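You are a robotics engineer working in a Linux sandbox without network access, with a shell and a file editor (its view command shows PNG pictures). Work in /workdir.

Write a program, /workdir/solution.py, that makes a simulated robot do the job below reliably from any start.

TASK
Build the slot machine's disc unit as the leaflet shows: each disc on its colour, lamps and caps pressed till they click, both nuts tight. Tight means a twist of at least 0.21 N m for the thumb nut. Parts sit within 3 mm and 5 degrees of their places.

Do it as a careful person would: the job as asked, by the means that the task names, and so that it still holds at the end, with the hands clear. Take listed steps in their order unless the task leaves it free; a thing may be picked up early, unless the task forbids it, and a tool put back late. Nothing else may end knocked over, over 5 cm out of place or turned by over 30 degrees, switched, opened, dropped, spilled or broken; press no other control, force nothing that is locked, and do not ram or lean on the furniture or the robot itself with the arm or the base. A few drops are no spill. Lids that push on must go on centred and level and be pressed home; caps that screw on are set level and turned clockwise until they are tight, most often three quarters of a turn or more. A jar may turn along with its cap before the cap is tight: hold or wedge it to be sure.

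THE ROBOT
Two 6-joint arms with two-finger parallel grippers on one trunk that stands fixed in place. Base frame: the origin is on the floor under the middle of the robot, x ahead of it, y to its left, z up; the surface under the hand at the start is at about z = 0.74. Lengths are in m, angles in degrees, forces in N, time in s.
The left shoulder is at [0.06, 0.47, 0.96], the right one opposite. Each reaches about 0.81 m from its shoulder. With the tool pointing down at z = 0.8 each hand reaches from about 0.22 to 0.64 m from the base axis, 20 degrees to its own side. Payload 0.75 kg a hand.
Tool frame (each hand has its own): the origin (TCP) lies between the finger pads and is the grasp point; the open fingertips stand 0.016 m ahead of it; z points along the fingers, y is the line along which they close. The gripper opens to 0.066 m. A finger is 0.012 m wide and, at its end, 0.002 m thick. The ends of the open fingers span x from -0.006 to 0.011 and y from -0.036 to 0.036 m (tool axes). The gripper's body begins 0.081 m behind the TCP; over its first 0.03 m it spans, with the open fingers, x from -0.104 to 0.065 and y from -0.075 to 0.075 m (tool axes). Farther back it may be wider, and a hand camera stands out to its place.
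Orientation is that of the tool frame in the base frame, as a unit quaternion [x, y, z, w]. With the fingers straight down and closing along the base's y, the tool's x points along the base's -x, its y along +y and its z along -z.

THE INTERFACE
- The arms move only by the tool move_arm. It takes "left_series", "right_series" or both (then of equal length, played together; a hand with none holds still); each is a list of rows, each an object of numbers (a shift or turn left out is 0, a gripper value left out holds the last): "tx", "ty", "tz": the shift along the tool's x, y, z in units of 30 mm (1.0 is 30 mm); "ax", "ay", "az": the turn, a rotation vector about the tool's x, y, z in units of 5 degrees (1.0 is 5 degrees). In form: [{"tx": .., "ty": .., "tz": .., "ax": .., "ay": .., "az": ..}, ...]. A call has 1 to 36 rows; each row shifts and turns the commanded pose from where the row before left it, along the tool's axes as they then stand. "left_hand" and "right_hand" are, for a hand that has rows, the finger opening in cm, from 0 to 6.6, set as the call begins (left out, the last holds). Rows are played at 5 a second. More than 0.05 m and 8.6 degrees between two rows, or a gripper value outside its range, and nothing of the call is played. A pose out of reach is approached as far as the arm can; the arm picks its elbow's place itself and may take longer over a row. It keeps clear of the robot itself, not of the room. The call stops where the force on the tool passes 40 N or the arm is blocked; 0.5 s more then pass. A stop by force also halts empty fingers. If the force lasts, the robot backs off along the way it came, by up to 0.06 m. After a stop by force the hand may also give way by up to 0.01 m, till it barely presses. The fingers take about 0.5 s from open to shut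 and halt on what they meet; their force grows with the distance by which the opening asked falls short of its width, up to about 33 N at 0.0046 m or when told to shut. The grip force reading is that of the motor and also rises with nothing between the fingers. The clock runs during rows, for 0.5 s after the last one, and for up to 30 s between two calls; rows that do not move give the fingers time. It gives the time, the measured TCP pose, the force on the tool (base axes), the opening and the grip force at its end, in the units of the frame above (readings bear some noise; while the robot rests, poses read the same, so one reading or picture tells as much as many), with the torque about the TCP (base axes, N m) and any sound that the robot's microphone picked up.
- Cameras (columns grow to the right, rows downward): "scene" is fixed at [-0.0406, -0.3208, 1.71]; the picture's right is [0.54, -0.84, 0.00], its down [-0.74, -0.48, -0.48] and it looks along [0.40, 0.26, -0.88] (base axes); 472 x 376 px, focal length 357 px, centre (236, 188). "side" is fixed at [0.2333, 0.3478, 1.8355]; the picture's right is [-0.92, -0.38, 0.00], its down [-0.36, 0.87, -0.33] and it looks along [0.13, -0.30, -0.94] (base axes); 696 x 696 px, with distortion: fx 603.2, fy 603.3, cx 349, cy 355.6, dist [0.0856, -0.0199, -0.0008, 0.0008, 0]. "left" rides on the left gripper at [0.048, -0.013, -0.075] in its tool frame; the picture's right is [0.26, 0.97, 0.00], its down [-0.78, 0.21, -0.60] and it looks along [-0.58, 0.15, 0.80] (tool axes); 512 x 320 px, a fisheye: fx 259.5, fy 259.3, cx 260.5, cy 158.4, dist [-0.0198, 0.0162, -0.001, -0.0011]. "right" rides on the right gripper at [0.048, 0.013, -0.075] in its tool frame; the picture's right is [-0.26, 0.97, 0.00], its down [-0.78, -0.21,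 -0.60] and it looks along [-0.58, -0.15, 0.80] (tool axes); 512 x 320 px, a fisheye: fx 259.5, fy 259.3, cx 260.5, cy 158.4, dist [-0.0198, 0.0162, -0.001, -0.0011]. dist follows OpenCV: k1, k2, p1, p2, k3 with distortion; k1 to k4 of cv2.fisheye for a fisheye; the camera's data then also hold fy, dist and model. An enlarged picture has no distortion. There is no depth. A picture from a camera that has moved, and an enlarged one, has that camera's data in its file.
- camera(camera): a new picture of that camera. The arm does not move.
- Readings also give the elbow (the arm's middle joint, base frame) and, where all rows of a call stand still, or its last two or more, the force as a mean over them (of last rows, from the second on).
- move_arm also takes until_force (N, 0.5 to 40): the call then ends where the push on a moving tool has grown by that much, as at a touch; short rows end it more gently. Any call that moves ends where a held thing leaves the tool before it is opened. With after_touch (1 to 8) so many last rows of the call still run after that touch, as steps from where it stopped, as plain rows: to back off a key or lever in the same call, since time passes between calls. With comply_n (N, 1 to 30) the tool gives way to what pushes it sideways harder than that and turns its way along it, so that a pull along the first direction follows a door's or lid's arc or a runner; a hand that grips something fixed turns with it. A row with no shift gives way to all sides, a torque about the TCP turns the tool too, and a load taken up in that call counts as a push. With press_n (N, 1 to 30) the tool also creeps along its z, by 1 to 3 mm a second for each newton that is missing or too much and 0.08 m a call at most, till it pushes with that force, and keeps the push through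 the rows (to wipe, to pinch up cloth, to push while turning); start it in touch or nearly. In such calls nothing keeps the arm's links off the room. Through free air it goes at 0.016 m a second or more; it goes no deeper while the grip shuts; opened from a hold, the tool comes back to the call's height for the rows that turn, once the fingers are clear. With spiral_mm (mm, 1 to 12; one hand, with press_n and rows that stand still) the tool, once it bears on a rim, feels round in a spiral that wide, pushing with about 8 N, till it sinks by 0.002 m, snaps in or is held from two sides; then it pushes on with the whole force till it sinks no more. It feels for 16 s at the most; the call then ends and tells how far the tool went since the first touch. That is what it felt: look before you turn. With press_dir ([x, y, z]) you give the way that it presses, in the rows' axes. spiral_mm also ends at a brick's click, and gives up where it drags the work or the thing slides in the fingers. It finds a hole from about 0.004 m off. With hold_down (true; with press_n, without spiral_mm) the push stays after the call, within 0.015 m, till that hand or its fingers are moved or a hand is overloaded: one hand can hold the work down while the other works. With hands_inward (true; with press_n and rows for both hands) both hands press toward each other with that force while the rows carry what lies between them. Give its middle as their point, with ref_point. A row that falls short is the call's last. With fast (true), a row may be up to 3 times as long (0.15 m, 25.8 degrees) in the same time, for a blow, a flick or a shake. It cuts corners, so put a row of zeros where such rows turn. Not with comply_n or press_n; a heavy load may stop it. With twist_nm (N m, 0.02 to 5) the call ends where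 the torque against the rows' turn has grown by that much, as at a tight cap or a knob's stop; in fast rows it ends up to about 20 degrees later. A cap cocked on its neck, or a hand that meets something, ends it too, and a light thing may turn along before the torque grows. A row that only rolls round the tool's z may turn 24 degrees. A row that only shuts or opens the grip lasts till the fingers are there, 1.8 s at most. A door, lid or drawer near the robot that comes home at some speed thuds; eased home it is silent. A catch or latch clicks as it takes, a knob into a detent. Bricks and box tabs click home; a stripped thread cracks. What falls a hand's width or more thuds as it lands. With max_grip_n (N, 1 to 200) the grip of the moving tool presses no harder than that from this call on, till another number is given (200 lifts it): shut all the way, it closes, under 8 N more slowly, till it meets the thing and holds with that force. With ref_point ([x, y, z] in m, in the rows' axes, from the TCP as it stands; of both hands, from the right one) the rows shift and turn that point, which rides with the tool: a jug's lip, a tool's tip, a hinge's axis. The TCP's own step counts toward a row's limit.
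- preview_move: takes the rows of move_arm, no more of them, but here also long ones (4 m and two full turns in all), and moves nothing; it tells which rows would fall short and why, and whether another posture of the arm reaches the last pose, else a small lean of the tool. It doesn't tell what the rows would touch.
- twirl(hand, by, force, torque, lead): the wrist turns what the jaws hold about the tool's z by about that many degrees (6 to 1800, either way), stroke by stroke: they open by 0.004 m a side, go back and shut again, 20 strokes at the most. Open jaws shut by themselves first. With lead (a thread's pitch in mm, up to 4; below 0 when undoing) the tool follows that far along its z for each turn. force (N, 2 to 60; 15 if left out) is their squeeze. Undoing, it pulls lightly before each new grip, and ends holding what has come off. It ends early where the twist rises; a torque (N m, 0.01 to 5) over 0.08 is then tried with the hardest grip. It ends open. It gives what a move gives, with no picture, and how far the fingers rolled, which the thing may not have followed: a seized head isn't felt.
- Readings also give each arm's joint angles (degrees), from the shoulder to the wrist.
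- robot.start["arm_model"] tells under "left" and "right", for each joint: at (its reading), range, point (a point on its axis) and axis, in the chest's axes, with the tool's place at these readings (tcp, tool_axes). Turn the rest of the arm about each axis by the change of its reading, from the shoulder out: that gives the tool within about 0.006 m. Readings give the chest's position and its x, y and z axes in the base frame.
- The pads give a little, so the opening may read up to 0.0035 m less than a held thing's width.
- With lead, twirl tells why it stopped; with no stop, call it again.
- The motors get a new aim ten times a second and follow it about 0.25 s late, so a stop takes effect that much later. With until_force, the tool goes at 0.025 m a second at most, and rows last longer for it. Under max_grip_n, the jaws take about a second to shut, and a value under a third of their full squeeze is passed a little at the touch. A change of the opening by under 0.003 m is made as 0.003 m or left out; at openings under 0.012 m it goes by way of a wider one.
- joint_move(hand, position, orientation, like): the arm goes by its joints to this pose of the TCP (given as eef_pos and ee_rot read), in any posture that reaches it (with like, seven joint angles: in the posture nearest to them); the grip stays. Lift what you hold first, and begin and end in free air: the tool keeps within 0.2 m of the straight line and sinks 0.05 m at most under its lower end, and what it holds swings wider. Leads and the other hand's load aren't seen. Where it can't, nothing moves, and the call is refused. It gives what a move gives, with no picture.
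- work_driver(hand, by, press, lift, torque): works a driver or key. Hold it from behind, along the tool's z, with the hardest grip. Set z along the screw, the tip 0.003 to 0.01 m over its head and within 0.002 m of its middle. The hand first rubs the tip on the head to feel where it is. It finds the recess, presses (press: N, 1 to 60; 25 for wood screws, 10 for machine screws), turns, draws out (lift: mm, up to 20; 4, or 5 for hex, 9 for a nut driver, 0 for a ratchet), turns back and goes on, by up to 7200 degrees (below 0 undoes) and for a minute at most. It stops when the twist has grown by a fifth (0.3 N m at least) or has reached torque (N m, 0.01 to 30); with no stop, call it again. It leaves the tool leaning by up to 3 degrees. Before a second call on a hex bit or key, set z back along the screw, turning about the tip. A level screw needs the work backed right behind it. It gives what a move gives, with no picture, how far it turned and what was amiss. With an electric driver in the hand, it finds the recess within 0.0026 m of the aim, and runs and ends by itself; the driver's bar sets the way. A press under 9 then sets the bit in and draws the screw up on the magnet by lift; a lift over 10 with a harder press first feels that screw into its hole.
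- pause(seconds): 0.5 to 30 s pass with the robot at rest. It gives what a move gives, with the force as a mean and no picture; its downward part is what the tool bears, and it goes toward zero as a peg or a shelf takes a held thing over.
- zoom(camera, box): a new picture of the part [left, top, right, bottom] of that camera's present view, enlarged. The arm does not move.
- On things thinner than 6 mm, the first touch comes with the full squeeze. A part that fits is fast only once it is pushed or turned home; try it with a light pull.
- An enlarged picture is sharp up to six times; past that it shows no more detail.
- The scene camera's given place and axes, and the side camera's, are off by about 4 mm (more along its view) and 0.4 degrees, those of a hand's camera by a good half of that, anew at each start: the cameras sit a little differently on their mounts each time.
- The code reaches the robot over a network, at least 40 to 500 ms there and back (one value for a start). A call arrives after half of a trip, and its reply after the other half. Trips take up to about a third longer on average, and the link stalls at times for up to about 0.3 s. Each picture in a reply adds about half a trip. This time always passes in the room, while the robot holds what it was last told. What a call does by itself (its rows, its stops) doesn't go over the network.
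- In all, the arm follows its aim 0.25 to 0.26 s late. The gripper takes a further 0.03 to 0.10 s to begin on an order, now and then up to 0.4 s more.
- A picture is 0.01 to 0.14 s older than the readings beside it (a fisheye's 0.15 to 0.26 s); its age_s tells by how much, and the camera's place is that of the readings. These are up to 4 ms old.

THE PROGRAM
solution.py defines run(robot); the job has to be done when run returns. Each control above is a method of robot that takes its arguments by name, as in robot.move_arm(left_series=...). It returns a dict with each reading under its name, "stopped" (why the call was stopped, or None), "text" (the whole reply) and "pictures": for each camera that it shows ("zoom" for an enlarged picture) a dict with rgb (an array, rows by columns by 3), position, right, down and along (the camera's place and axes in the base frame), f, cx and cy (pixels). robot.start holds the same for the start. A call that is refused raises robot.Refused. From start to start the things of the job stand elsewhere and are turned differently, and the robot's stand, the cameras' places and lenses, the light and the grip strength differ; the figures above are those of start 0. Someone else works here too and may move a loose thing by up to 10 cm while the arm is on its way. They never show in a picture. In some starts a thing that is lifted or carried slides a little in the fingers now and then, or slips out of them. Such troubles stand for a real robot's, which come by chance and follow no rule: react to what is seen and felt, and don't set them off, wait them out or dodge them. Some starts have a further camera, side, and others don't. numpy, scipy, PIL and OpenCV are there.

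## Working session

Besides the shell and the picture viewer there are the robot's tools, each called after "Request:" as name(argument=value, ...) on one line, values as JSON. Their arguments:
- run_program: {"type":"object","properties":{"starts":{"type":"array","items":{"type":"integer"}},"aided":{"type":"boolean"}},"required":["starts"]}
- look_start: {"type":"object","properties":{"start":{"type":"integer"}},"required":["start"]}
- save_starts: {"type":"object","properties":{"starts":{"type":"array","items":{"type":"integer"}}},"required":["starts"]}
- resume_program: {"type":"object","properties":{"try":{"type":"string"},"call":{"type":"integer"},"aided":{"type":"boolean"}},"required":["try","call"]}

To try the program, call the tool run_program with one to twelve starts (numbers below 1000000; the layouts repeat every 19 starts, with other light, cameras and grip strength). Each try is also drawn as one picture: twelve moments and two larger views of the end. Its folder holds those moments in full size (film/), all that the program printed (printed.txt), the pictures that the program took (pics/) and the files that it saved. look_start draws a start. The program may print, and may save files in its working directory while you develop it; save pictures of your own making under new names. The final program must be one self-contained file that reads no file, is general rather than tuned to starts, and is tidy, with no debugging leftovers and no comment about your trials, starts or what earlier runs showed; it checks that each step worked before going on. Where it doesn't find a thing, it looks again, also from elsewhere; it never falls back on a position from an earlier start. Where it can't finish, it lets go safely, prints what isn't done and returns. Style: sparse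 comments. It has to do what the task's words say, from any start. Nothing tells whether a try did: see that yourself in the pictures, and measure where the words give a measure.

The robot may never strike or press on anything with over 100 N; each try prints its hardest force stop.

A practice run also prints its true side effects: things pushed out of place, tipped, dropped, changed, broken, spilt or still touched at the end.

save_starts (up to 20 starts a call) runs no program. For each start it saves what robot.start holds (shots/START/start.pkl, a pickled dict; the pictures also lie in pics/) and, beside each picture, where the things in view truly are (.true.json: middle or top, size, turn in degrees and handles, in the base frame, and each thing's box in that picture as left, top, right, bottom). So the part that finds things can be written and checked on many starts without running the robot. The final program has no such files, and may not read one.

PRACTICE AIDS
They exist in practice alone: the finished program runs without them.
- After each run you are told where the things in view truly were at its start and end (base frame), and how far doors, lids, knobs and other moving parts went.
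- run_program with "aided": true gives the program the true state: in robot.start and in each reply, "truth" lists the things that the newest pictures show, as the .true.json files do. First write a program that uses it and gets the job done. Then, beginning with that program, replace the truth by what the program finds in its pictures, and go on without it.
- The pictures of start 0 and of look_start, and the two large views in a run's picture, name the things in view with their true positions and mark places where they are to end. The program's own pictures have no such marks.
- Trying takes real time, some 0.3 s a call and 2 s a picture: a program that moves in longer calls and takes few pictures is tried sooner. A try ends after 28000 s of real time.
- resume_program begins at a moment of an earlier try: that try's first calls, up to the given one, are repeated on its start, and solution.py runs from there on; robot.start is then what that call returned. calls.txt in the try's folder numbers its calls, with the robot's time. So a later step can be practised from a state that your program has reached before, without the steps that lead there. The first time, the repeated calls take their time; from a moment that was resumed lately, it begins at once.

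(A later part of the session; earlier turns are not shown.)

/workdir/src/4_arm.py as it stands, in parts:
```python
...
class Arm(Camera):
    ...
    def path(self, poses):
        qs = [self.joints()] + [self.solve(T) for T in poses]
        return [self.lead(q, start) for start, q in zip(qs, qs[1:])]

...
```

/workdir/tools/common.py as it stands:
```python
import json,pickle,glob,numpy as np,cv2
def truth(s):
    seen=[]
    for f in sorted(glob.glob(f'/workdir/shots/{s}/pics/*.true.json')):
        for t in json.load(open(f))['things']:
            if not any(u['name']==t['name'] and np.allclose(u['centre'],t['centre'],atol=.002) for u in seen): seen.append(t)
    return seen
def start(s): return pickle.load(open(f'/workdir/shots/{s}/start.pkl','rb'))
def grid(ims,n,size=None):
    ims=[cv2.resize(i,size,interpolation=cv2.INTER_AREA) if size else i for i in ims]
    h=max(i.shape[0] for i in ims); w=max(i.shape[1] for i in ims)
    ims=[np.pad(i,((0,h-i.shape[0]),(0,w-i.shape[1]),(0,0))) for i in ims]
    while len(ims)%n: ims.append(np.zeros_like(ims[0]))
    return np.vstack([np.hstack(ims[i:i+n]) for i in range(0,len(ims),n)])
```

Request:
run_program(starts=[1,2,3,4], aided=true)

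```text
start 1: the program ran to its end; ended at 107 s after 114 calls; force stops 0; side effects: none; picture: runs/009_start1/film.png
truly, at the start (base frame, m): disc chassis middle [0.459, 0.101, 0.781], turned -85.0 degrees; fruit disc middle [0.387, 0.534, 0.755], turned -45.0 degrees; fruit disc middle [0.451, 0.385, 0.755], turned -171.0 degrees; fruit disc middle [0.669, 0.403, 0.755], turned 39.0 degrees; window bar middle [0.295, 0.173, 0.757], turned -77.0 degrees; spacer middle [0.515, -0.178, 0.758], turned -95.0 degrees; spacer middle [0.506, -0.281, 0.758], turned -95.0 degrees; lamp middle [0.614, -0.186, 0.753], turned -95.0 degrees; hub cap middle [0.564, -0.182, 0.752], turned -95.0 degrees; lamp middle [0.61, -0.237, 0.753], turned -95.0 degrees; hub cap middle [0.56, -0.233, 0.752], turned -95.0 degrees; lamp middle [0.606, -0.289, 0.753], turned -95.0 degrees; hub cap middle [0.556, -0.285, 0.752], turned -95.0 degrees; thumb nut middle [0.465, -0.174, 0.751], turned -95.0 degrees; thumb nut middle [0.457, -0.277, 0.751], turned -95.0 degrees; wooden rest middle [0.295, 0.173, 0.747], turned -77.0 degrees
truly, at the end (base frame, m): disc chassis middle [0.459, 0.101, 0.781], turned -85.0 degrees; fruit disc middle [0.387, 0.534, 0.755], turned -45.0 degrees; fruit disc middle [0.451, 0.385, 0.755], turned -171.0 degrees; fruit disc middle [0.669, 0.403, 0.755], turned 39.0 degrees; window bar middle [0.295, 0.173, 0.757], turned -77.0 degrees; spacer middle [0.515, -0.178, 0.758], turned -95.0 degrees; spacer middle [0.506, -0.281, 0.758], turned -95.0 degrees; lamp middle [0.614, -0.186, 0.753], turned -95.0 degrees; hub cap middle [0.564, -0.182, 0.752], turned -95.0 degrees; lamp middle [0.61, -0.237, 0.753], turned -95.0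 degrees; hub cap middle [0.56, -0.233, 0.752], turned -95.0 degrees; lamp middle [0.606, -0.289, 0.753], turned -95.0 degrees; hub cap middle [0.556, -0.285, 0.752], turned -95.0 degrees; thumb nut middle [0.465, -0.174, 0.751], turned -95.0 degrees; thumb nut middle [0.457, -0.277, 0.751], turned -95.0 degrees; parts tray middle [0.535, -0.232, 0.746], turned -95.0 degrees
joint 4 -1
    0.1 0.1 -0.1 0.9 0.9 0.9 0.9 1.8 1.9 1.9 2.7 2.7 2.7 3.4 3.4 4.5
    0.0 0.0 -0.1 0.3 0.3 0.3 0.3 0.0 0.0 0.0 -0.1 -0.1 -0.2 0.1 0.1 -0.2
    -0.4 -0.5 -1.7 -1.6 -1.6 -1.6 -1.6 -1.5 -1.5 -1.5 -1.6 -1.6 -1.8 -2.1 -2.1 -2.0
joint 4 1
    0.0 -1.0 -1.2 -1.2 -2.8 -2.8 -2.8 -2.8 -5.1 -5.1 -5.1 -5.1 -5.2 -5.2 -5.2 -5.7
    0.0 0.4 0.4 0.4 0.9 0.9 0.9 0.9 0.4 0.4 0.4 0.4 0.4 0.4 0.4 0.2
    0.0 -1.4 -1.7 -1.7 -1.8 -1.8 -1.8 -1.8 -1.7 -1.7 -1.7 -1.7 -1.7 -1.7 -1.7 -2.2
joint 3 -1
    0.0 0.2 -2.8 -1.7 -1.7 -1.7 -1.7 -1.6 -1.8 -1.8 -1.8 -1.9 -1.7 -2.2 -2.2 -2.2
    0.0 0.0 -0.4 -0.5 -0.5 -0.5 -0.4 -2.0 -2.1 -2.1 -2.1 -2.1 -3.7 -3.5 -3.5 -3.5
    0.0 -0.0 -0.9 -0.8 -0.8 -0.8 -0.8 -1.0 -1.0 -1.0 -1.0 -1.0 -0.9 -0.9 -0.9 -0.9
joint 3 1
    0.0 0.0 0.0 0.0 0.0 0.0 0.0 0.3 0.3 0.3 0.3 0.2 0.2 0.2 0.2 0.2
    0.0 0.0 0.0 0.0 -0.1 -0.1 -0.1 1.7 1.9 1.9 1.9 1.9 1.9 3.4 3.5 3.5
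    0.0 0.0 0.0 0.0 -0.0 -0.0 -0.0 -0.0 -0.0 -0.0 -0.0 -0.0 -0.0 -0.2 -0.2 -0.2
joint 0 -1
    0.0 0.0 0.0 0.0 0.0 -0.5 -0.8 -0.8 -1.1 -1.1 -0.6 -0.5 -0.0 -0.0 -0.1 -0.1 -0.3 0.4 0.4 0.4 0.1 0.1 0.2 -0.3
    0.0 0.0 -0.0 -0.0 -0.0 -0.0 -0.2 -0.2 -0.7 -0.7 -1.1 -1.1 -1.4 -1.9 -1.9 -2.3 -2.9 -3.8 -4.0 -4.1 -4.4 -4.6 -5.9 -6.2
    0.0 0.0 -0.0 -0.0 -0.0 0.0 0.3 0.3 0.5 0.5 0.4 0.4 -0.0 -0.0 0.1 0.1 0.4 0.3 0.3 0.3 0.2 0.2 0.2 0.1
joint 0 1
    0.0 0.0 -0.1 -0.1 -0.1 -0.1 -0.1 -0.1 -0.1 0.5 0.9 0.9 1.1 1.1 1.1 0.8 0.6 0.6 0.5 0.5 0.7 0.7 0.6 0.6
    0.0 0.0 -0.1 -0.1 -0.1 -0.1 -0.1 -0.1 -0.1 -0.1 -0.1 -0.1 -0.2 -0.2 -0.2 0.3 0.3 0.3 1.2 1.2 2.3 2.3 3.0 3.0
    0.0 0.0 0.0 0.0 0.0 0.0 0.0 0.0 0.0 -0.0 0.3 0.3 0.3 0.3 0.3 0.3 0.3 0.3 0.1 0.1 0.1 0.1 0.2 0.2

start 2: the program ran to its end; ended at 101 s after 114 calls; force stops 0; side effects: none; picture: runs/009_start2/film.png
truly, at the start (base frame, m): disc chassis middle [0.461, 0.061, 0.781], turned -97.0 degrees; fruit disc middle [0.323, 0.527, 0.755], turned 84.0 degrees; fruit disc middle [0.286, 0.358, 0.755], turned -8.0 degrees; fruit disc middle [0.533, 0.414, 0.755], turned 68.0 degrees; window bar middle [0.257, 0.019, 0.757], turned -75.0 degrees; spacer middle [0.476, -0.301, 0.758], turned -53.0 degrees; spacer middle [0.538, -0.384, 0.758], turned -53.0 degrees; lamp middle [0.556, -0.241, 0.753], turned -53.0 degrees; hub cap middle [0.516, -0.271, 0.752], turned -53.0 degrees; lamp middle [0.587, -0.283, 0.753], turned -53.0 degrees; hub cap middle [0.547, -0.313, 0.752], turned -53.0 degrees; lamp middle [0.618, -0.324, 0.753], turned -53.0 degrees; hub cap middle [0.578, -0.354, 0.752], turned -53.0 degrees; thumb nut middle [0.436, -0.331, 0.751], turned -53.0 degrees; thumb nut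 middle [0.498, -0.414, 0.751], turned -53.0 degrees; wooden rest middle [0.257, 0.019, 0.747], turned -75.0 degrees
truly, at the end (base frame, m): disc chassis middle [0.461, 0.061, 0.781], turned -97.0 degrees; fruit disc middle [0.323, 0.527, 0.755], turned 84.0 degrees; fruit disc middle [0.286, 0.358, 0.755], turned -8.0 degrees; fruit disc middle [0.533, 0.414, 0.755], turned 68.0 degrees; window bar middle [0.257, 0.019, 0.757], turned -75.0 degrees; spacer middle [0.476, -0.301, 0.758], turned -53.0 degrees; spacer middle [0.538, -0.384, 0.758], turned -53.0 degrees; lamp middle [0.556, -0.241, 0.753], turned -53.0 degrees; hub cap middle [0.516, -0.271, 0.752], turned -53.0 degrees; lamp middle [0.587, -0.283, 0.753], turned -53.0 degrees; hub cap middle [0.547, -0.313, 0.752], turned -53.0 degrees; lamp middle [0.618, -0.324, 0.753], turned -53.0 degrees; hub cap middle [0.578, -0.354, 0.752], turned -53.0 degrees; thumb nut middle [0.436, -0.331, 0.751], turned -53.0 degrees; thumb nut middle [0.498, -0.414, 0.751], turned -53.0 degrees; parts tray middle [0.527, -0.328, 0.746], turned -53.0 degrees
joint 4 -1
    -0.6 -0.8 -0.1 -0.1 -0.1 -0.1 -0.6 -0.6 1.8 1.8 1.8 1.8 1.3 1.0 1.5 2.4
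    -0.2 -0.2 -0.2 -0.2 -0.2 -0.2 -0.3 -0.3 -0.2 -0.2 -0.2 -0.2 -0.2 -0.3 -0.3 -0.2
    -2.7 -2.7 -2.7 -2.7 -2.7 -2.7 -3.7 -3.7 -4.7 -4.9 -4.9 -4.9 -4.9 -4.9 -5.2 -5.1
joint 4 1
    0.0 0.0 0.4 -1.5 -1.6 -1.6 -1.4 -1.4 -1.4 -3.9 -4.2 -4.2 -3.8 -3.7 -3.7 -3.7
    0.0 0.0 -0.0 0.2 0.2 0.2 0.2 0.2 0.2 0.3 0.3 0.3 0.4 0.3 0.3 0.3
    0.0 0.0 0.0 -0.2 -0.2 -0.2 -0.2 -0.2 -0.2 -0.6 -0.6 -0.6 -0.6 -0.6 -0.6 -0.6
joint 3 -1
    -0.2 -0.2 -0.2 -0.3 -1.9 -2.0 -2.0 -2.0 -2.0 -2.0 -1.8 -1.8 -0.8 -0.8 -0.8 -2.3
    -0.0 -0.0 -0.0 -0.0 -1.5 -1.5 -1.5 -1.5 -1.5 -1.5 -1.5 -1.5 -2.5 -2.5 -2.5 -4.2
    0.0 0.0 0.0 0.0 0.1 0.1 0.1 0.1 0.1 0.1 0.1 0.1 -0.1 -0.1 -0.1 0.0
joint 3 1
    0.0 -0.2 1.2 1.2 1.2 1.2 1.4 1.4 1.5 1.5 1.5 1.5 -0.0 -0.1 -0.1 -0.0
    0.0 0.0 -0.1 -0.1 0.0 0.0 0.9 0.9 1.7 1.8 1.8 1.8 3.2 3.4 3.4 3.4
    0.0 0.0 0.1 0.1 0.1 0.1 0.2 0.2 -0.0 -0.0 -0.0 -0.0 0.1 0.1 0.1 0.2
joint 0 -1
    -0.1 0.1 0.1 0.1 0.1 1.2 1.2 1.2 1.5 1.7 1.7 1.5 1.6 1.6 1.5 1.5 1.4 1.4 1.3 0.9 0.9 0.3 0.3 0.3
    0.1 0.8 0.8 0.8 0.8 0.0 0.0 0.0 0.6 0.2 0.1 0.2 -0.9 -0.9 -1.4 -1.5 -1.5 -1.5 -2.5 -3.8 -3.8 -4.2 -4.2 -4.2
    -0.0 -0.2 -0.2 -0.1 -0.2 -0.3 -0.3 -0.3 -0.1 -0.1 -0.1 -0.2 -0.0 -0.0 -0.2 -0.2 -0.2 -0.2 -0.4 -0.2 -0.2 -0.2 -0.2 -0.2
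joint 0 1
    0.0 0.0 0.0 0.0 0.0 0.0 0.0 0.0 0.0 0.0 -0.2 0.3 0.7 0.7 0.7 1.3 1.3 1.3 1.5 1.5 1.5 1.5 1.1 1.1
    0.0 0.0 0.0 0.0 0.0 0.0 0.0 0.0 0.0 0.0 0.0 -0.4 -1.0 -1.0 -1.0 -0.1 -0.1 -0.1 0.0 0.0 0.0 1.2 1.5 1.5
    0.0 0.0 0.0 -0.0 -0.0 -0.0 -0.0 -0.0 -0.1 -0.1 -0.1 -0.1 0.1 0.1 0.1 -0.1 -0.1 -0.1 -0.1 -0.1 -0.1 -0.0 -0.1 -0.1

start 3: the program ran to its end; ended at 88 s after 96 calls; force stops 0; side effects: none; picture: runs/009_start3/film.png
truly, at the start (base frame, m): disc chassis middle [0.478, 0.107, 0.781], turned -110.0 degrees; fruit disc middle [0.564, 0.575, 0.755], turned -168.0 degrees; fruit disc middle [0.465, 0.413, 0.755], turned -60.0 degrees; fruit disc middle [0.708, 0.343, 0.755], turned -34.0 degrees; window bar middle [0.303, 0.116, 0.757], turned -101.0 degrees; spacer middle [0.312, -0.181, 0.758], turned -93.0 degrees; spacer middle [0.307, -0.285, 0.758], turned -93.0 degrees; lamp middle [0.412, -0.186, 0.753], turned -93.0 degrees; hub cap middle [0.362, -0.183, 0.752], turned -93.0 degrees; lamp middle [0.409, -0.238, 0.753], turned -93.0 degrees; hub cap middle [0.36, -0.235, 0.752], turned -93.0 degrees; lamp middle [0.407, -0.29, 0.753], turned -93.0 degrees; hub cap middle [0.357, -0.287, 0.752], turned -93.0 degrees; thumb nut middle [0.262, -0.179, 0.751], turned -93.0 degrees; thumb nut middle [0.257, -0.283, 0.751], turned -93.0 degrees; wooden rest middle [0.303, 0.116, 0.747], turned -101.0 degrees
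truly, at the end (base frame, m): disc chassis middle [0.478, 0.107, 0.781], turned -110.0 degrees; fruit disc middle [0.564, 0.575, 0.755], turned -168.0 degrees; fruit disc middle [0.465, 0.413, 0.755], turned -60.0 degrees; fruit disc middle [0.708, 0.343, 0.755], turned -34.0 degrees; window bar middle [0.303, 0.116, 0.757], turned -101.0 degrees; spacer middle [0.312, -0.181, 0.758], turned -93.0 degrees; spacer middle [0.307, -0.285, 0.758], turned -93.0 degrees; lamp middle [0.412, -0.186, 0.753], turned -93.0 degrees; hub cap middle [0.362, -0.183, 0.752], turned -93.0 degrees; lamp middle [0.409, -0.238, 0.753], turned -93.0 degrees; hub cap middle [0.36, -0.235, 0.752], turned -93.0 degrees; lamp middle [0.407, -0.29, 0.753], turned -93.0 degrees; hub cap middle [0.357, -0.287, 0.752], turned -93.0 degrees; thumb nut middle [0.262, -0.179, 0.751], turned -93.0 degrees; thumb nut middle [0.257, -0.283, 0.751], turned -93.0 degrees; wooden rest middle [0.303, 0.116, 0.747], turned -101.0 degrees
0.25 1.6 -0.0 1.4 | -0.5 0.1 0.1 | 0.7 -0.3 0.2 | -0.2 0.8 -0.1 |  > 0.1 0.9 -0.2 > 0.2 0.7 0.3 > -0.5 0.7 0.0 [ 0.24 -0.07  0.05  0.11 -0.13  0.1 ]
0.4 -0.9 -0.6 -1.7 | -0.1 0.3 0.2 | 0.2 0.2 -0.2 | 0.0 0.7 -0.2 |  > 0.6 0.7 0.4 > 0.6 0.7 0.1 > 0.4 0.6 0.0 [ 0.26 -0.23 -0.12 -0.03  0.05  0.23]
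0.5 -1.1 -0.3 -1.6 | 0.4 -0.3 0.0 | 0.3 -0.0 0.7 | 0.4 0.6 0.1 |  > 0.4 0.6 0.0 > -0.0 0.6 -0.6 > -0.1 0.3 -0.6 [ 0.17 -0.46  0.07  0.22 -0.19 -0.04]
0.57 -0.6 -0.8 -1.4 | -0.1 0.8 0.0 | -0.3 -0.1 -0.3 | 0.5 0.8 0.2 |  > 0.6 0.7 0.7 > 0.3 0.7 -0.5 > 0.3 0.8 0.0 [ 0.2  -0.53 -0.08  0.06 -0.09  0.3 ]
0.62 -1.2 -0.2 -1.1 | 0.8 -0.4 1.1 | 0.1 0.3 0.0 | 0.1 -0.7 -0.5 |  > 0.4 -0.6 -0.4 > 0.2 -0.7 -0.5 > 0.1 -0.7 0.4 [ 0.29 -0.49 -0.25  0.02 -0.03  0.08]
0.45 1.3 -0.8 2.0 | 0.1 0.6 -0.0 | -0.1 0.2 0.2 | 0.1 0.6 -0.1 |  > 0.0 0.6 -0.3 > 0.4 0.3 0.3 > -0.3 0.4 0.0 [ 0.27 -0.43  0.1   0.04 -0.33  0.1 ]

start 4: the program ran to its end; ended at 87 s after 48 calls; force stops 0; side effects: none; picture: runs/009_start4/film.png
truly, at the start (base frame, m): disc chassis middle [0.495, -0.019, 0.781], turned -96.0 degrees; fruit disc middle [0.425, 0.4, 0.755], turned -100.0 degrees; fruit disc middle [0.373, 0.257, 0.755], turned -66.0 degrees; fruit disc middle [0.616, 0.385, 0.755], turned -153.0 degrees; window bar middle [0.3, -0.04, 0.757], turned -101.0 degrees; spacer middle [0.406, -0.341, 0.758], turned -107.0 degrees; spacer middle [0.375, -0.441, 0.758], turned -107.0 degrees; lamp middle [0.501, -0.371, 0.753], turned -107.0 degrees; hub cap middle [0.453, -0.356, 0.752], turned -107.0 degrees; lamp middle [0.486, -0.421, 0.753], turned -107.0 degrees; hub cap middle [0.438, -0.406, 0.752], turned -107.0 degrees; lamp middle [0.47, -0.471, 0.753], turned -107.0 degrees; hub cap middle [0.422, -0.456, 0.752], turned -107.0 degrees; thumb nut middle [0.358, -0.326, 0.751], turned -107.0 degrees; thumb nut middle [0.327, -0.426, 0.751], turned -107.0 degrees; wooden rest middle [0.3, -0.04, 0.747], turned -101.0 degrees
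truly, at the end (base frame, m): disc chassis middle [0.495, -0.019, 0.781], turned -96.0 degrees; fruit disc middle [0.425, 0.4, 0.755], turned -100.0 degrees; fruit disc middle [0.373, 0.257, 0.755], turned -66.0 degrees; fruit disc middle [0.616, 0.385, 0.755], turned -153.0 degrees; window bar middle [0.3, -0.04, 0.757], turned -101.0 degrees; spacer middle [0.406, -0.341, 0.758], turned -107.0 degrees; spacer middle [0.375, -0.441, 0.758], turned -107.0 degrees; lamp middle [0.501, -0.371, 0.753], turned -107.0 degrees; hub cap middle [0.453, -0.356, 0.752], turned -107.0 degrees; lamp middle [0.486, -0.421, 0.753], turned -107.0 degrees; hub cap middle [0.438, -0.406, 0.752], turned -107.0 degrees; lamp middle [0.47, -0.471, 0.753], turned -107.0 degrees; hub cap middle [0.422, -0.456, 0.752], turned -107.0 degrees; thumb nut middle [0.358, -0.326, 0.751], turned -107.0 degrees; thumb nut middle [0.327, -0.426, 0.751], turned -107.0 degrees; parts tray middle [0.414, -0.398, 0.746], turned -107.0 degrees
0.25 0.9 1.3 0.8 | 0.2 -0.6 0.3 | 0.7 -0.1 -0.1 | -0.2 -0.7 -0.1 |  > -0.6 -0.2 -0.1 > -0.3 -0.2 0.4 > -1.1 -0.2 0.8 [ 0.18 -0.12 -0.08  0.25  0.12 -0.06]
0.4 -0.7 -0.5 -0.7 | -0.1 0.5 -0.8 | 0.6 0.3 0.8 | -0.0 -0.6 0.0 |  > 0.1 -0.7 -0.1 > 0.1 -0.9 -0.3 > 0.5 -0.9 0.1 [ 0.34 -0.27  0.   -0.02 -0.05  0.55]
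0.5 -0.6 0.5 -1.9 | 0.2 -0.9 0.0 | -1.0 -0.1 -0.3 | 0.5 0.8 -0.2 |  > 1.0 0.8 0.1 > -0.2 0.6 0.4 > 0.2 0.6 0.8 [ 0.25 -0.53  0.01  0.13 -0.11  0.27]
0.57 -0.7 0.1 -2.7 | 0.3 -0.4 2.2 | -1.5 0.1 -1.4 | 1.8 -0.6 1.2 |  > 1.3 0.4 1.8 > 0.1 0.5 0.3 > 1.3 0.1 1.5 [ 0.28 -0.66  0.01  0.18 -0.07  0.3 ]
0.62 -0.6 0.1 -0.5 | -0.0 -0.6 -0.5 | -0.3 2.1 0.9 | -4.2 -0.6 -5.6 |  > -3.9 -0.6 -5.3 > -3.1 -0.6 -3.9 > -0.2 -0.7 -1.5 [ 0.24 -0.65 -0.68  0.11 -0.26  0.16]
0.45 5.3 -0.6 5.0 | 0.4 0.1 -0.1 | -0.0 -0.6 0.1 | 0.7 1.1 0.9 |  > 0.0 1.0 0.7 > 0.7 1.0 0.1 > -0.4 0.9 0.2 [ 0.29 -0.28 -0.17  0.02  0.19  0.37]
```

```bash
cd /workdir
cat > /tmp/a.py <<'E'
import sys; sys.path.insert(0,'tools')
from common import *
np.set_printoptions(precision=2,suppress=True,linewidth=200)
m=start(0)['arm_model']
for h in m: 
    if h in('left','right'): print(h,[ (j['range']) for j in m[h]['joints']] if 'joints' in m[h] else m[h])
for s in range(19):
    t=truth(s); R=np.array([.06,-.47]); L=np.array([.06,.47])
    f=lambda n,S: np.array([np.linalg.norm(np.array(u['centre'][:2])-S) for u in t if u['name']==n])
    print(s,'side' in start(s)['pictures'],'lamp',f('lamp',R),'cap',f('hub cap',R),'sp',f('spacer',R),'nut',f('thumb nut',R),'disc',f('fruit disc',L),sorted(set(u['name'] for u in t)-{'lamp','hub cap','spacer','thumb nut','fruit disc','disc chassis','window bar','wooden rest','parts tray'}))
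E
python3 /tmp/a.py
```

```text
left {'at': [54.84, 30.4, 0.0, 64.06, 0.1, 86.95, 54.45], 'range': [[-175.0, 175.0], [-104.0, 70.0], [0.0, 0.0], [2.0, 178.0], [-175.0, 175.0], [-105.0, 126.0], [-175.0, 175.0]], 'point': [[0.06, 0.47, -0.048], [0.06, 0.47, 0.0], [0.06, 0.47, 0.0], [0.177, 0.3039, 0.2286], [0.2918, 0.1409, 0.2131], [0.3493, 0.0594, 0.2053], [0.3476, 0.0614, 0.1006]], 'axis': [[0.0, 0.0, -1.0], [0.8175, 0.5759, 0.0], [0.0, 0.0, 0.0], [0.8175, 0.5759, 0.0], [-0.5742, 0.815, 0.0777], [0.8174, 0.576, -0.0017], [0.0155, -0.0191, 0.9997]], 'slides': [False, False, False, False, False, False, False], 'tcp': [0.3462, 0.0632, 0.0056], 'tool_axes': [[-0.9999, 0.0058, 0.0148], [0.006, 0.9998, 0.019], [-0.0147, 0.0191, -0.9997]]}
right {'at': [23.62, -1.76, 0.0, 97.12, -0.04, 85.82, 23.39], 'range': [[-175.0, 175.0], [-104.0, 70.0], [0.0, 0.0], [2.0, 178.0], [-175.0, 175.0], [-105.0, 126.0], [-175.0, 175.0]], 'point': [[0.06, -0.47, -0.0481], [0.06, -0.47, 0.0], [0.06, -0.47, 0.0], [0.1061, -0.4498, 0.3017], [0.2886, -0.37, 0.283], [0.3798, -0.3302, 0.2736], [0.3778, -0.3311, 0.1689]], 'axis': [[0.0, 0.0, 1.0], [-0.4007, 0.9162, 0.0], [0.0, 0.0, 0.0], [-0.4007, 0.9162, 0.0], [0.9122, 0.3989, -0.0934], [-0.4007, 0.9162, -0.0007], [-0.0187, -0.0089, -0.9998]], 'slides': [False, False, False, False, False, False, False], 'tcp': [0.3761, -0.3319, 0.0739], 'tool_axes': [[-0.9998, -0.0032, 0.0179], [-0.0034, 1.0, -0.0088], [-0.0179, -0.0089, -0.9998]]}
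0 True lamp [0.39 0.35 0.32] cap [0.35 0.31 0.28] sp [0.32 0.24] nut [0.3  0.21] disc [0.68 0.38 0.54] []
1 True lamp [0.62 0.6  0.58] cap [0.58 0.55 0.53] sp [0.54 0.48] nut [0.5  0.44] disc [0.33 0.4  0.61] []
2 True lamp [0.55 0.56 0.58] cap [0.5  0.51 0.53] sp [0.45 0.49] nut [0.4  0.44] disc [0.27 0.25 0.48] []
3 True lamp [0.45 0.42 0.39] cap [0.42 0.38 0.35] sp [0.38 0.31] nut [0.35 0.27] disc [0.51 0.41 0.66] []
4 True lamp [0.45 0.43 0.41] cap [0.41 0.38 0.36] sp [0.37 0.32] nut [0.33 0.27] disc [0.37 0.38 0.56] []
5 True lamp [0.51 0.49 0.47] cap [0.46 0.44 0.43] sp [0.42 0.38] nut [0.38 0.33] disc [0.3  0.41 0.6 ] []
6 True lamp [0.55 0.54 0.54] cap [0.5  0.49 0.49] sp [0.45 0.44] nut [0.4  0.39] disc [0.21 0.32 0.5 ] []
7 True lamp [0.46 0.43 0.41] cap [0.42 0.39 0.36] sp [0.38 0.32] nut [0.34 0.27] disc [0.48 0.41 0.62] []
8 True lamp [0.45 0.41 0.38] cap [0.41 0.38 0.34] sp [0.38 0.3 ] nut [0.36 0.27] disc [0.46 0.36 0.61] []
9 True lamp [0.51 0.5  0.48] cap [0.47 0.45 0.43] sp [0.43 0.38] nut [0.38 0.34] disc [0.24 0.35 0.57] []
10 True lamp [0.39 0.37 0.36] cap [0.34 0.32 0.31] sp [0.3  0.26] nut [0.26 0.21] disc [0.28 0.36 0.63] []
11 True lamp [0.6  0.57 0.56] cap [0.55 0.53 0.51] sp [0.51 0.46] nut [0.46 0.42] disc [0.26 0.33 0.5 ] []
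12 True lamp [0.34 0.31 0.29] cap [0.3  0.27 0.24] sp [0.26 0.2 ] nut [0.23 0.15] disc [0.46 0.42 0.65] []
13 True lamp [0.39 0.37 0.35] cap [0.35 0.32 0.3 ] sp [0.31 0.25] nut [0.27 0.21] disc [0.53 0.49 0.67] []
14 True lamp [0.45 0.46 0.48] cap [0.4  0.41 0.43] sp [0.35 0.38] nut [0.3  0.34] disc [0.37 0.2  0.46] []
15 True lamp [0.32 0.3  0.29] cap [0.28 0.25 0.24] sp [0.24 0.19] nut [0.2  0.14] disc [0.55 0.41 0.62] []
16 True lamp [0.5  0.46 0.43] cap [0.46 0.43 0.39] sp [0.43 0.35] nut [0.41 0.32] disc [0.29 0.34 0.54] []
17 True lamp [0.43 0.4  0.37] cap [0.39 0.35 0.33] sp [0.35 0.28] nut [0.32 0.24] disc [0.31 0.32 0.48] []
18 True lamp [0.45 0.42 0.39] cap [0.41 0.38 0.35] sp [0.38 0.31] nut [0.34 0.27] disc [0.44 0.36 0.53] []
```

```bash
cd /workdir && python3 -c "
import sys; sys.path.insert(0,'tools')
from common import *
ims=[]
for s in (15,8):
    p=start(s)['pictures']
    ims+=[cv2.resize(p['scene']['rgb'][...,::-1],None,fx=1.5,fy=1.5),cv2.resize(p['side']['rgb'][...,::-1],(564,564))]
cv2.imwrite('/tmp/a.jpg',grid(ims,2))
print([(t['name'],t['centre']) for t in truth(15) if t['name'] in('thumb nut','parts tray')])
"
```

```text
[('thumb nut', [0.199, -0.321, 0.751]), ('thumb nut', [0.196, -0.425, 0.751]), ('parts tray', [0.272, -0.375, 0.746])]
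```

View /tmp/a.jpg

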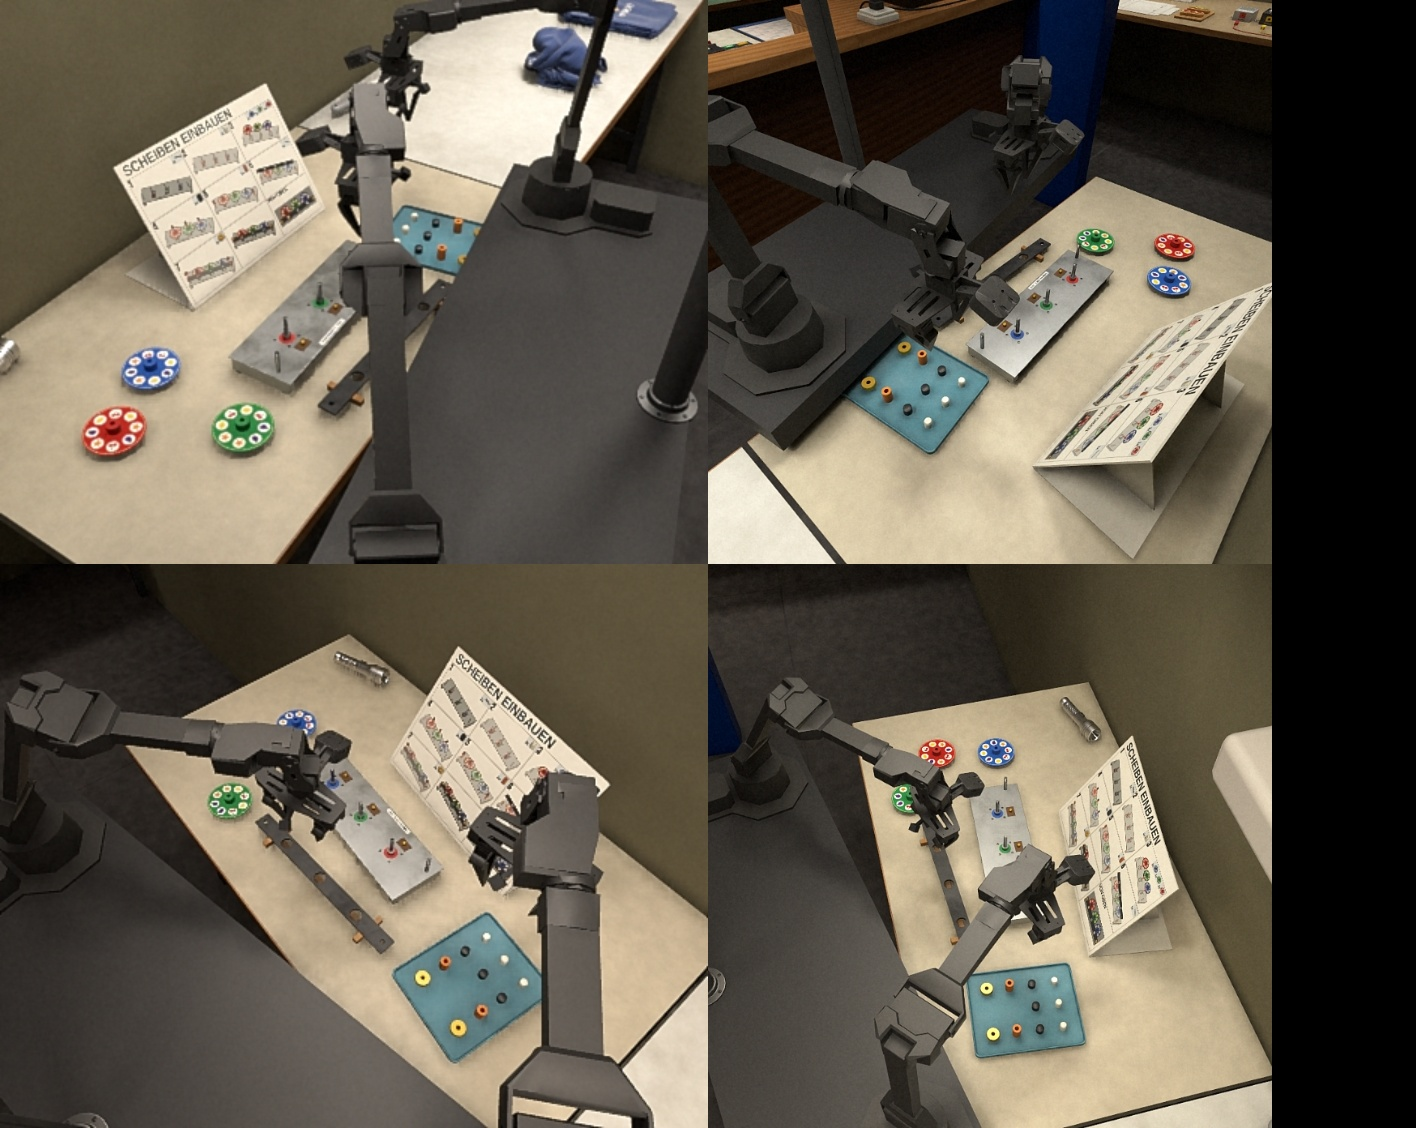

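```bash
cd /workdir && cat > /tmp/a.py <<'E'
import sys; sys.path.insert(0,'tools')
from common import *
np.set_printoptions(precision=2,suppress=True,linewidth=200)
G=np.stack(np.meshgrid(np.arange(.2,.55,.005),np.arange(-.3,.3,.005)),-1).reshape(-1,2)
def rect(P,u,a,b):
    y=np.radians(u['yaw']); R=np.array([[np.cos(y),-np.sin(y)],[np.sin(y),np.cos(y)]])
    return np.linalg.norm((np.abs((P-u['centre'][:2])@R)-(a,b)).clip(0),axis=1)
far=lambda P: np.hypot(P[:,0]-.06,np.abs(P[:,1])+.47)
for s in range(19):
    t=truth(s); g=lambda n:[u for u in t if u['name']==n]
    if s==0: print(g('wooden rest'),g('parts tray'))
    ch,bar=g('disc chassis')[0],g('window bar')[0]
    d=np.minimum(rect(G,ch,.2,.065),rect(G,bar,.2,.02))
    for u in t:
        if u['name'] in('lamp','thumb nut','spacer','hub cap','fruit disc'): d=np.minimum(d,np.linalg.norm(G-u['centre'][:2],axis=1)-(.05 if 'disc' in u['name'] else .075))
    out=''
    for r in (.04,.06):
        for x0 in (.2,.25):
            P=G[(d>r)&(G[:,0]>=x0)]; i=far(P).argmin(); out+=' %s %.2f'%(P[i],far(P)[i])
    y=np.radians(bar['yaw']); P=np.array(bar['centre'][:2])+np.outer([-.15,-.075,-.035,.035,.075,.15],[np.cos(y),np.sin(y)]); i=far(P).argmin()
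    print(s,out,'| bar',P[i],'%.2f gap %.3f'%(far(P)[i],rect(P,ch,.2,.065)[i]))
E
python3 /tmp/a.py
```

```text
[{'name': 'wooden rest', 'centre': [0.34, 0.092, 0.747], 'size': [0.302, 0.07, 0.014], 'yaw': -107.0, 'tilt': 0, 'foot_top_z': [0.74, 0.754], 'box': [134, -55, 394, 125]}] []
0  [0.2 0. ] 0.49 [0.25 0.01] 0.51 [0.2 0. ] 0.49 [0.25 0.08] 0.58 | bar [0.32 0.02] 0.55 gap 0.121
1  [0.2 0. ] 0.49 [0.25 0.  ] 0.51 [0.2 0. ] 0.49 [0.25 0.  ] 0.51 | bar [0.33 0.03] 0.56 gap 0.071
2  [ 0.2 -0. ] 0.50 [0.33 0.  ] 0.54 [ 0.2  -0.08] 0.57 [0.33 0.06] 0.59 | bar [ 0.27 -0.01] 0.53 gap 0.119
3  [0.2 0. ] 0.49 [0.36 0.09] 0.64 [0.2  0.01] 0.50 [ 0.55 -0.07] 0.73 | bar [ 0.27 -0.03] 0.55 gap 0.079
4  [0.2 0. ] 0.49 [0.25 0.02] 0.53 [0.2 0. ] 0.49 [0.25 0.13] 0.62 | bar [ 0.31 -0.01] 0.54 gap 0.124
5  [0.2  0.06] 0.55 [ 0.28 -0.09] 0.61 [0.2  0.13] 0.62 [0.54 0.  ] 0.67 | bar [0.25 0.01] 0.51 gap 0.091
6  [0.2 0. ] 0.49 [0.35 0.  ] 0.55 [0.2 0. ] 0.49 [ 0.25 -0.2 ] 0.70 | bar [0.28 0.04] 0.55 gap 0.116
7  [0.2 0. ] 0.49 [0.35 0.  ] 0.55 [0.2  0.02] 0.50 [ 0.35 -0.06] 0.60 | bar [0.28 0.  ] 0.52 gap 0.139
8  [0.2 0. ] 0.49 [0.25 0.  ] 0.51 [0.2 0. ] 0.49 [0.25 0.  ] 0.51 | bar [0.36 0.01] 0.57 gap 0.083
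9  [0.2 0. ] 0.49 [0.36 0.  ] 0.55 [0.2 0. ] 0.49 [ 0.25 -0.22] 0.72 | bar [0.29 0.  ] 0.53 gap 0.110
10  [0.32 0.03] 0.56 [0.32 0.03] 0.56 [0.2  0.18] 0.66 [0.25 0.19] 0.69 | bar [0.26 0.  ] 0.51 gap 0.101
11  [0.2 0. ] 0.49 [0.34 0.  ] 0.55 [ 0.2  -0.03] 0.52 [0.36 0.  ] 0.56 | bar [ 0.28 -0.01] 0.53 gap 0.153
12  [0.2  0.02] 0.51 [ 0.31 -0.04] 0.57 [0.2  0.09] 0.58 [ 0.55 -0.01] 0.68 | bar [ 0.25 -0.02] 0.53 gap 0.102
13  [0.2 0. ] 0.49 [0.25 0.  ] 0.51 [0.2 0. ] 0.49 [0.25 0.  ] 0.51 | bar [0.34 0.02] 0.57 gap 0.089
14  [ 0.2  -0.12] 0.61 [ 0.27 -0.11] 0.62 [ 0.2  -0.14] 0.63 [0.5 0. ] 0.64 | bar [ 0.22 -0.03] 0.53 gap 0.085
15  [0.2  0.01] 0.50 [0.52 0.  ] 0.66 [0.2  0.11] 0.60 [0.54 0.  ] 0.67 | bar [ 0.26 -0.  ] 0.51 gap 0.086Traceback (most recent call last):
  File "/tmp/a.py", line 19, in <module>
    P=G[(d>r)&(G[:,0]>=x0)]; i=far(P).argmin(); out+=' %s %.2f'%(P[i],far(P)[i])
                               ~~~~~~~~~~~~~^^
ValueError: attempt to get argmin of an empty sequence
```

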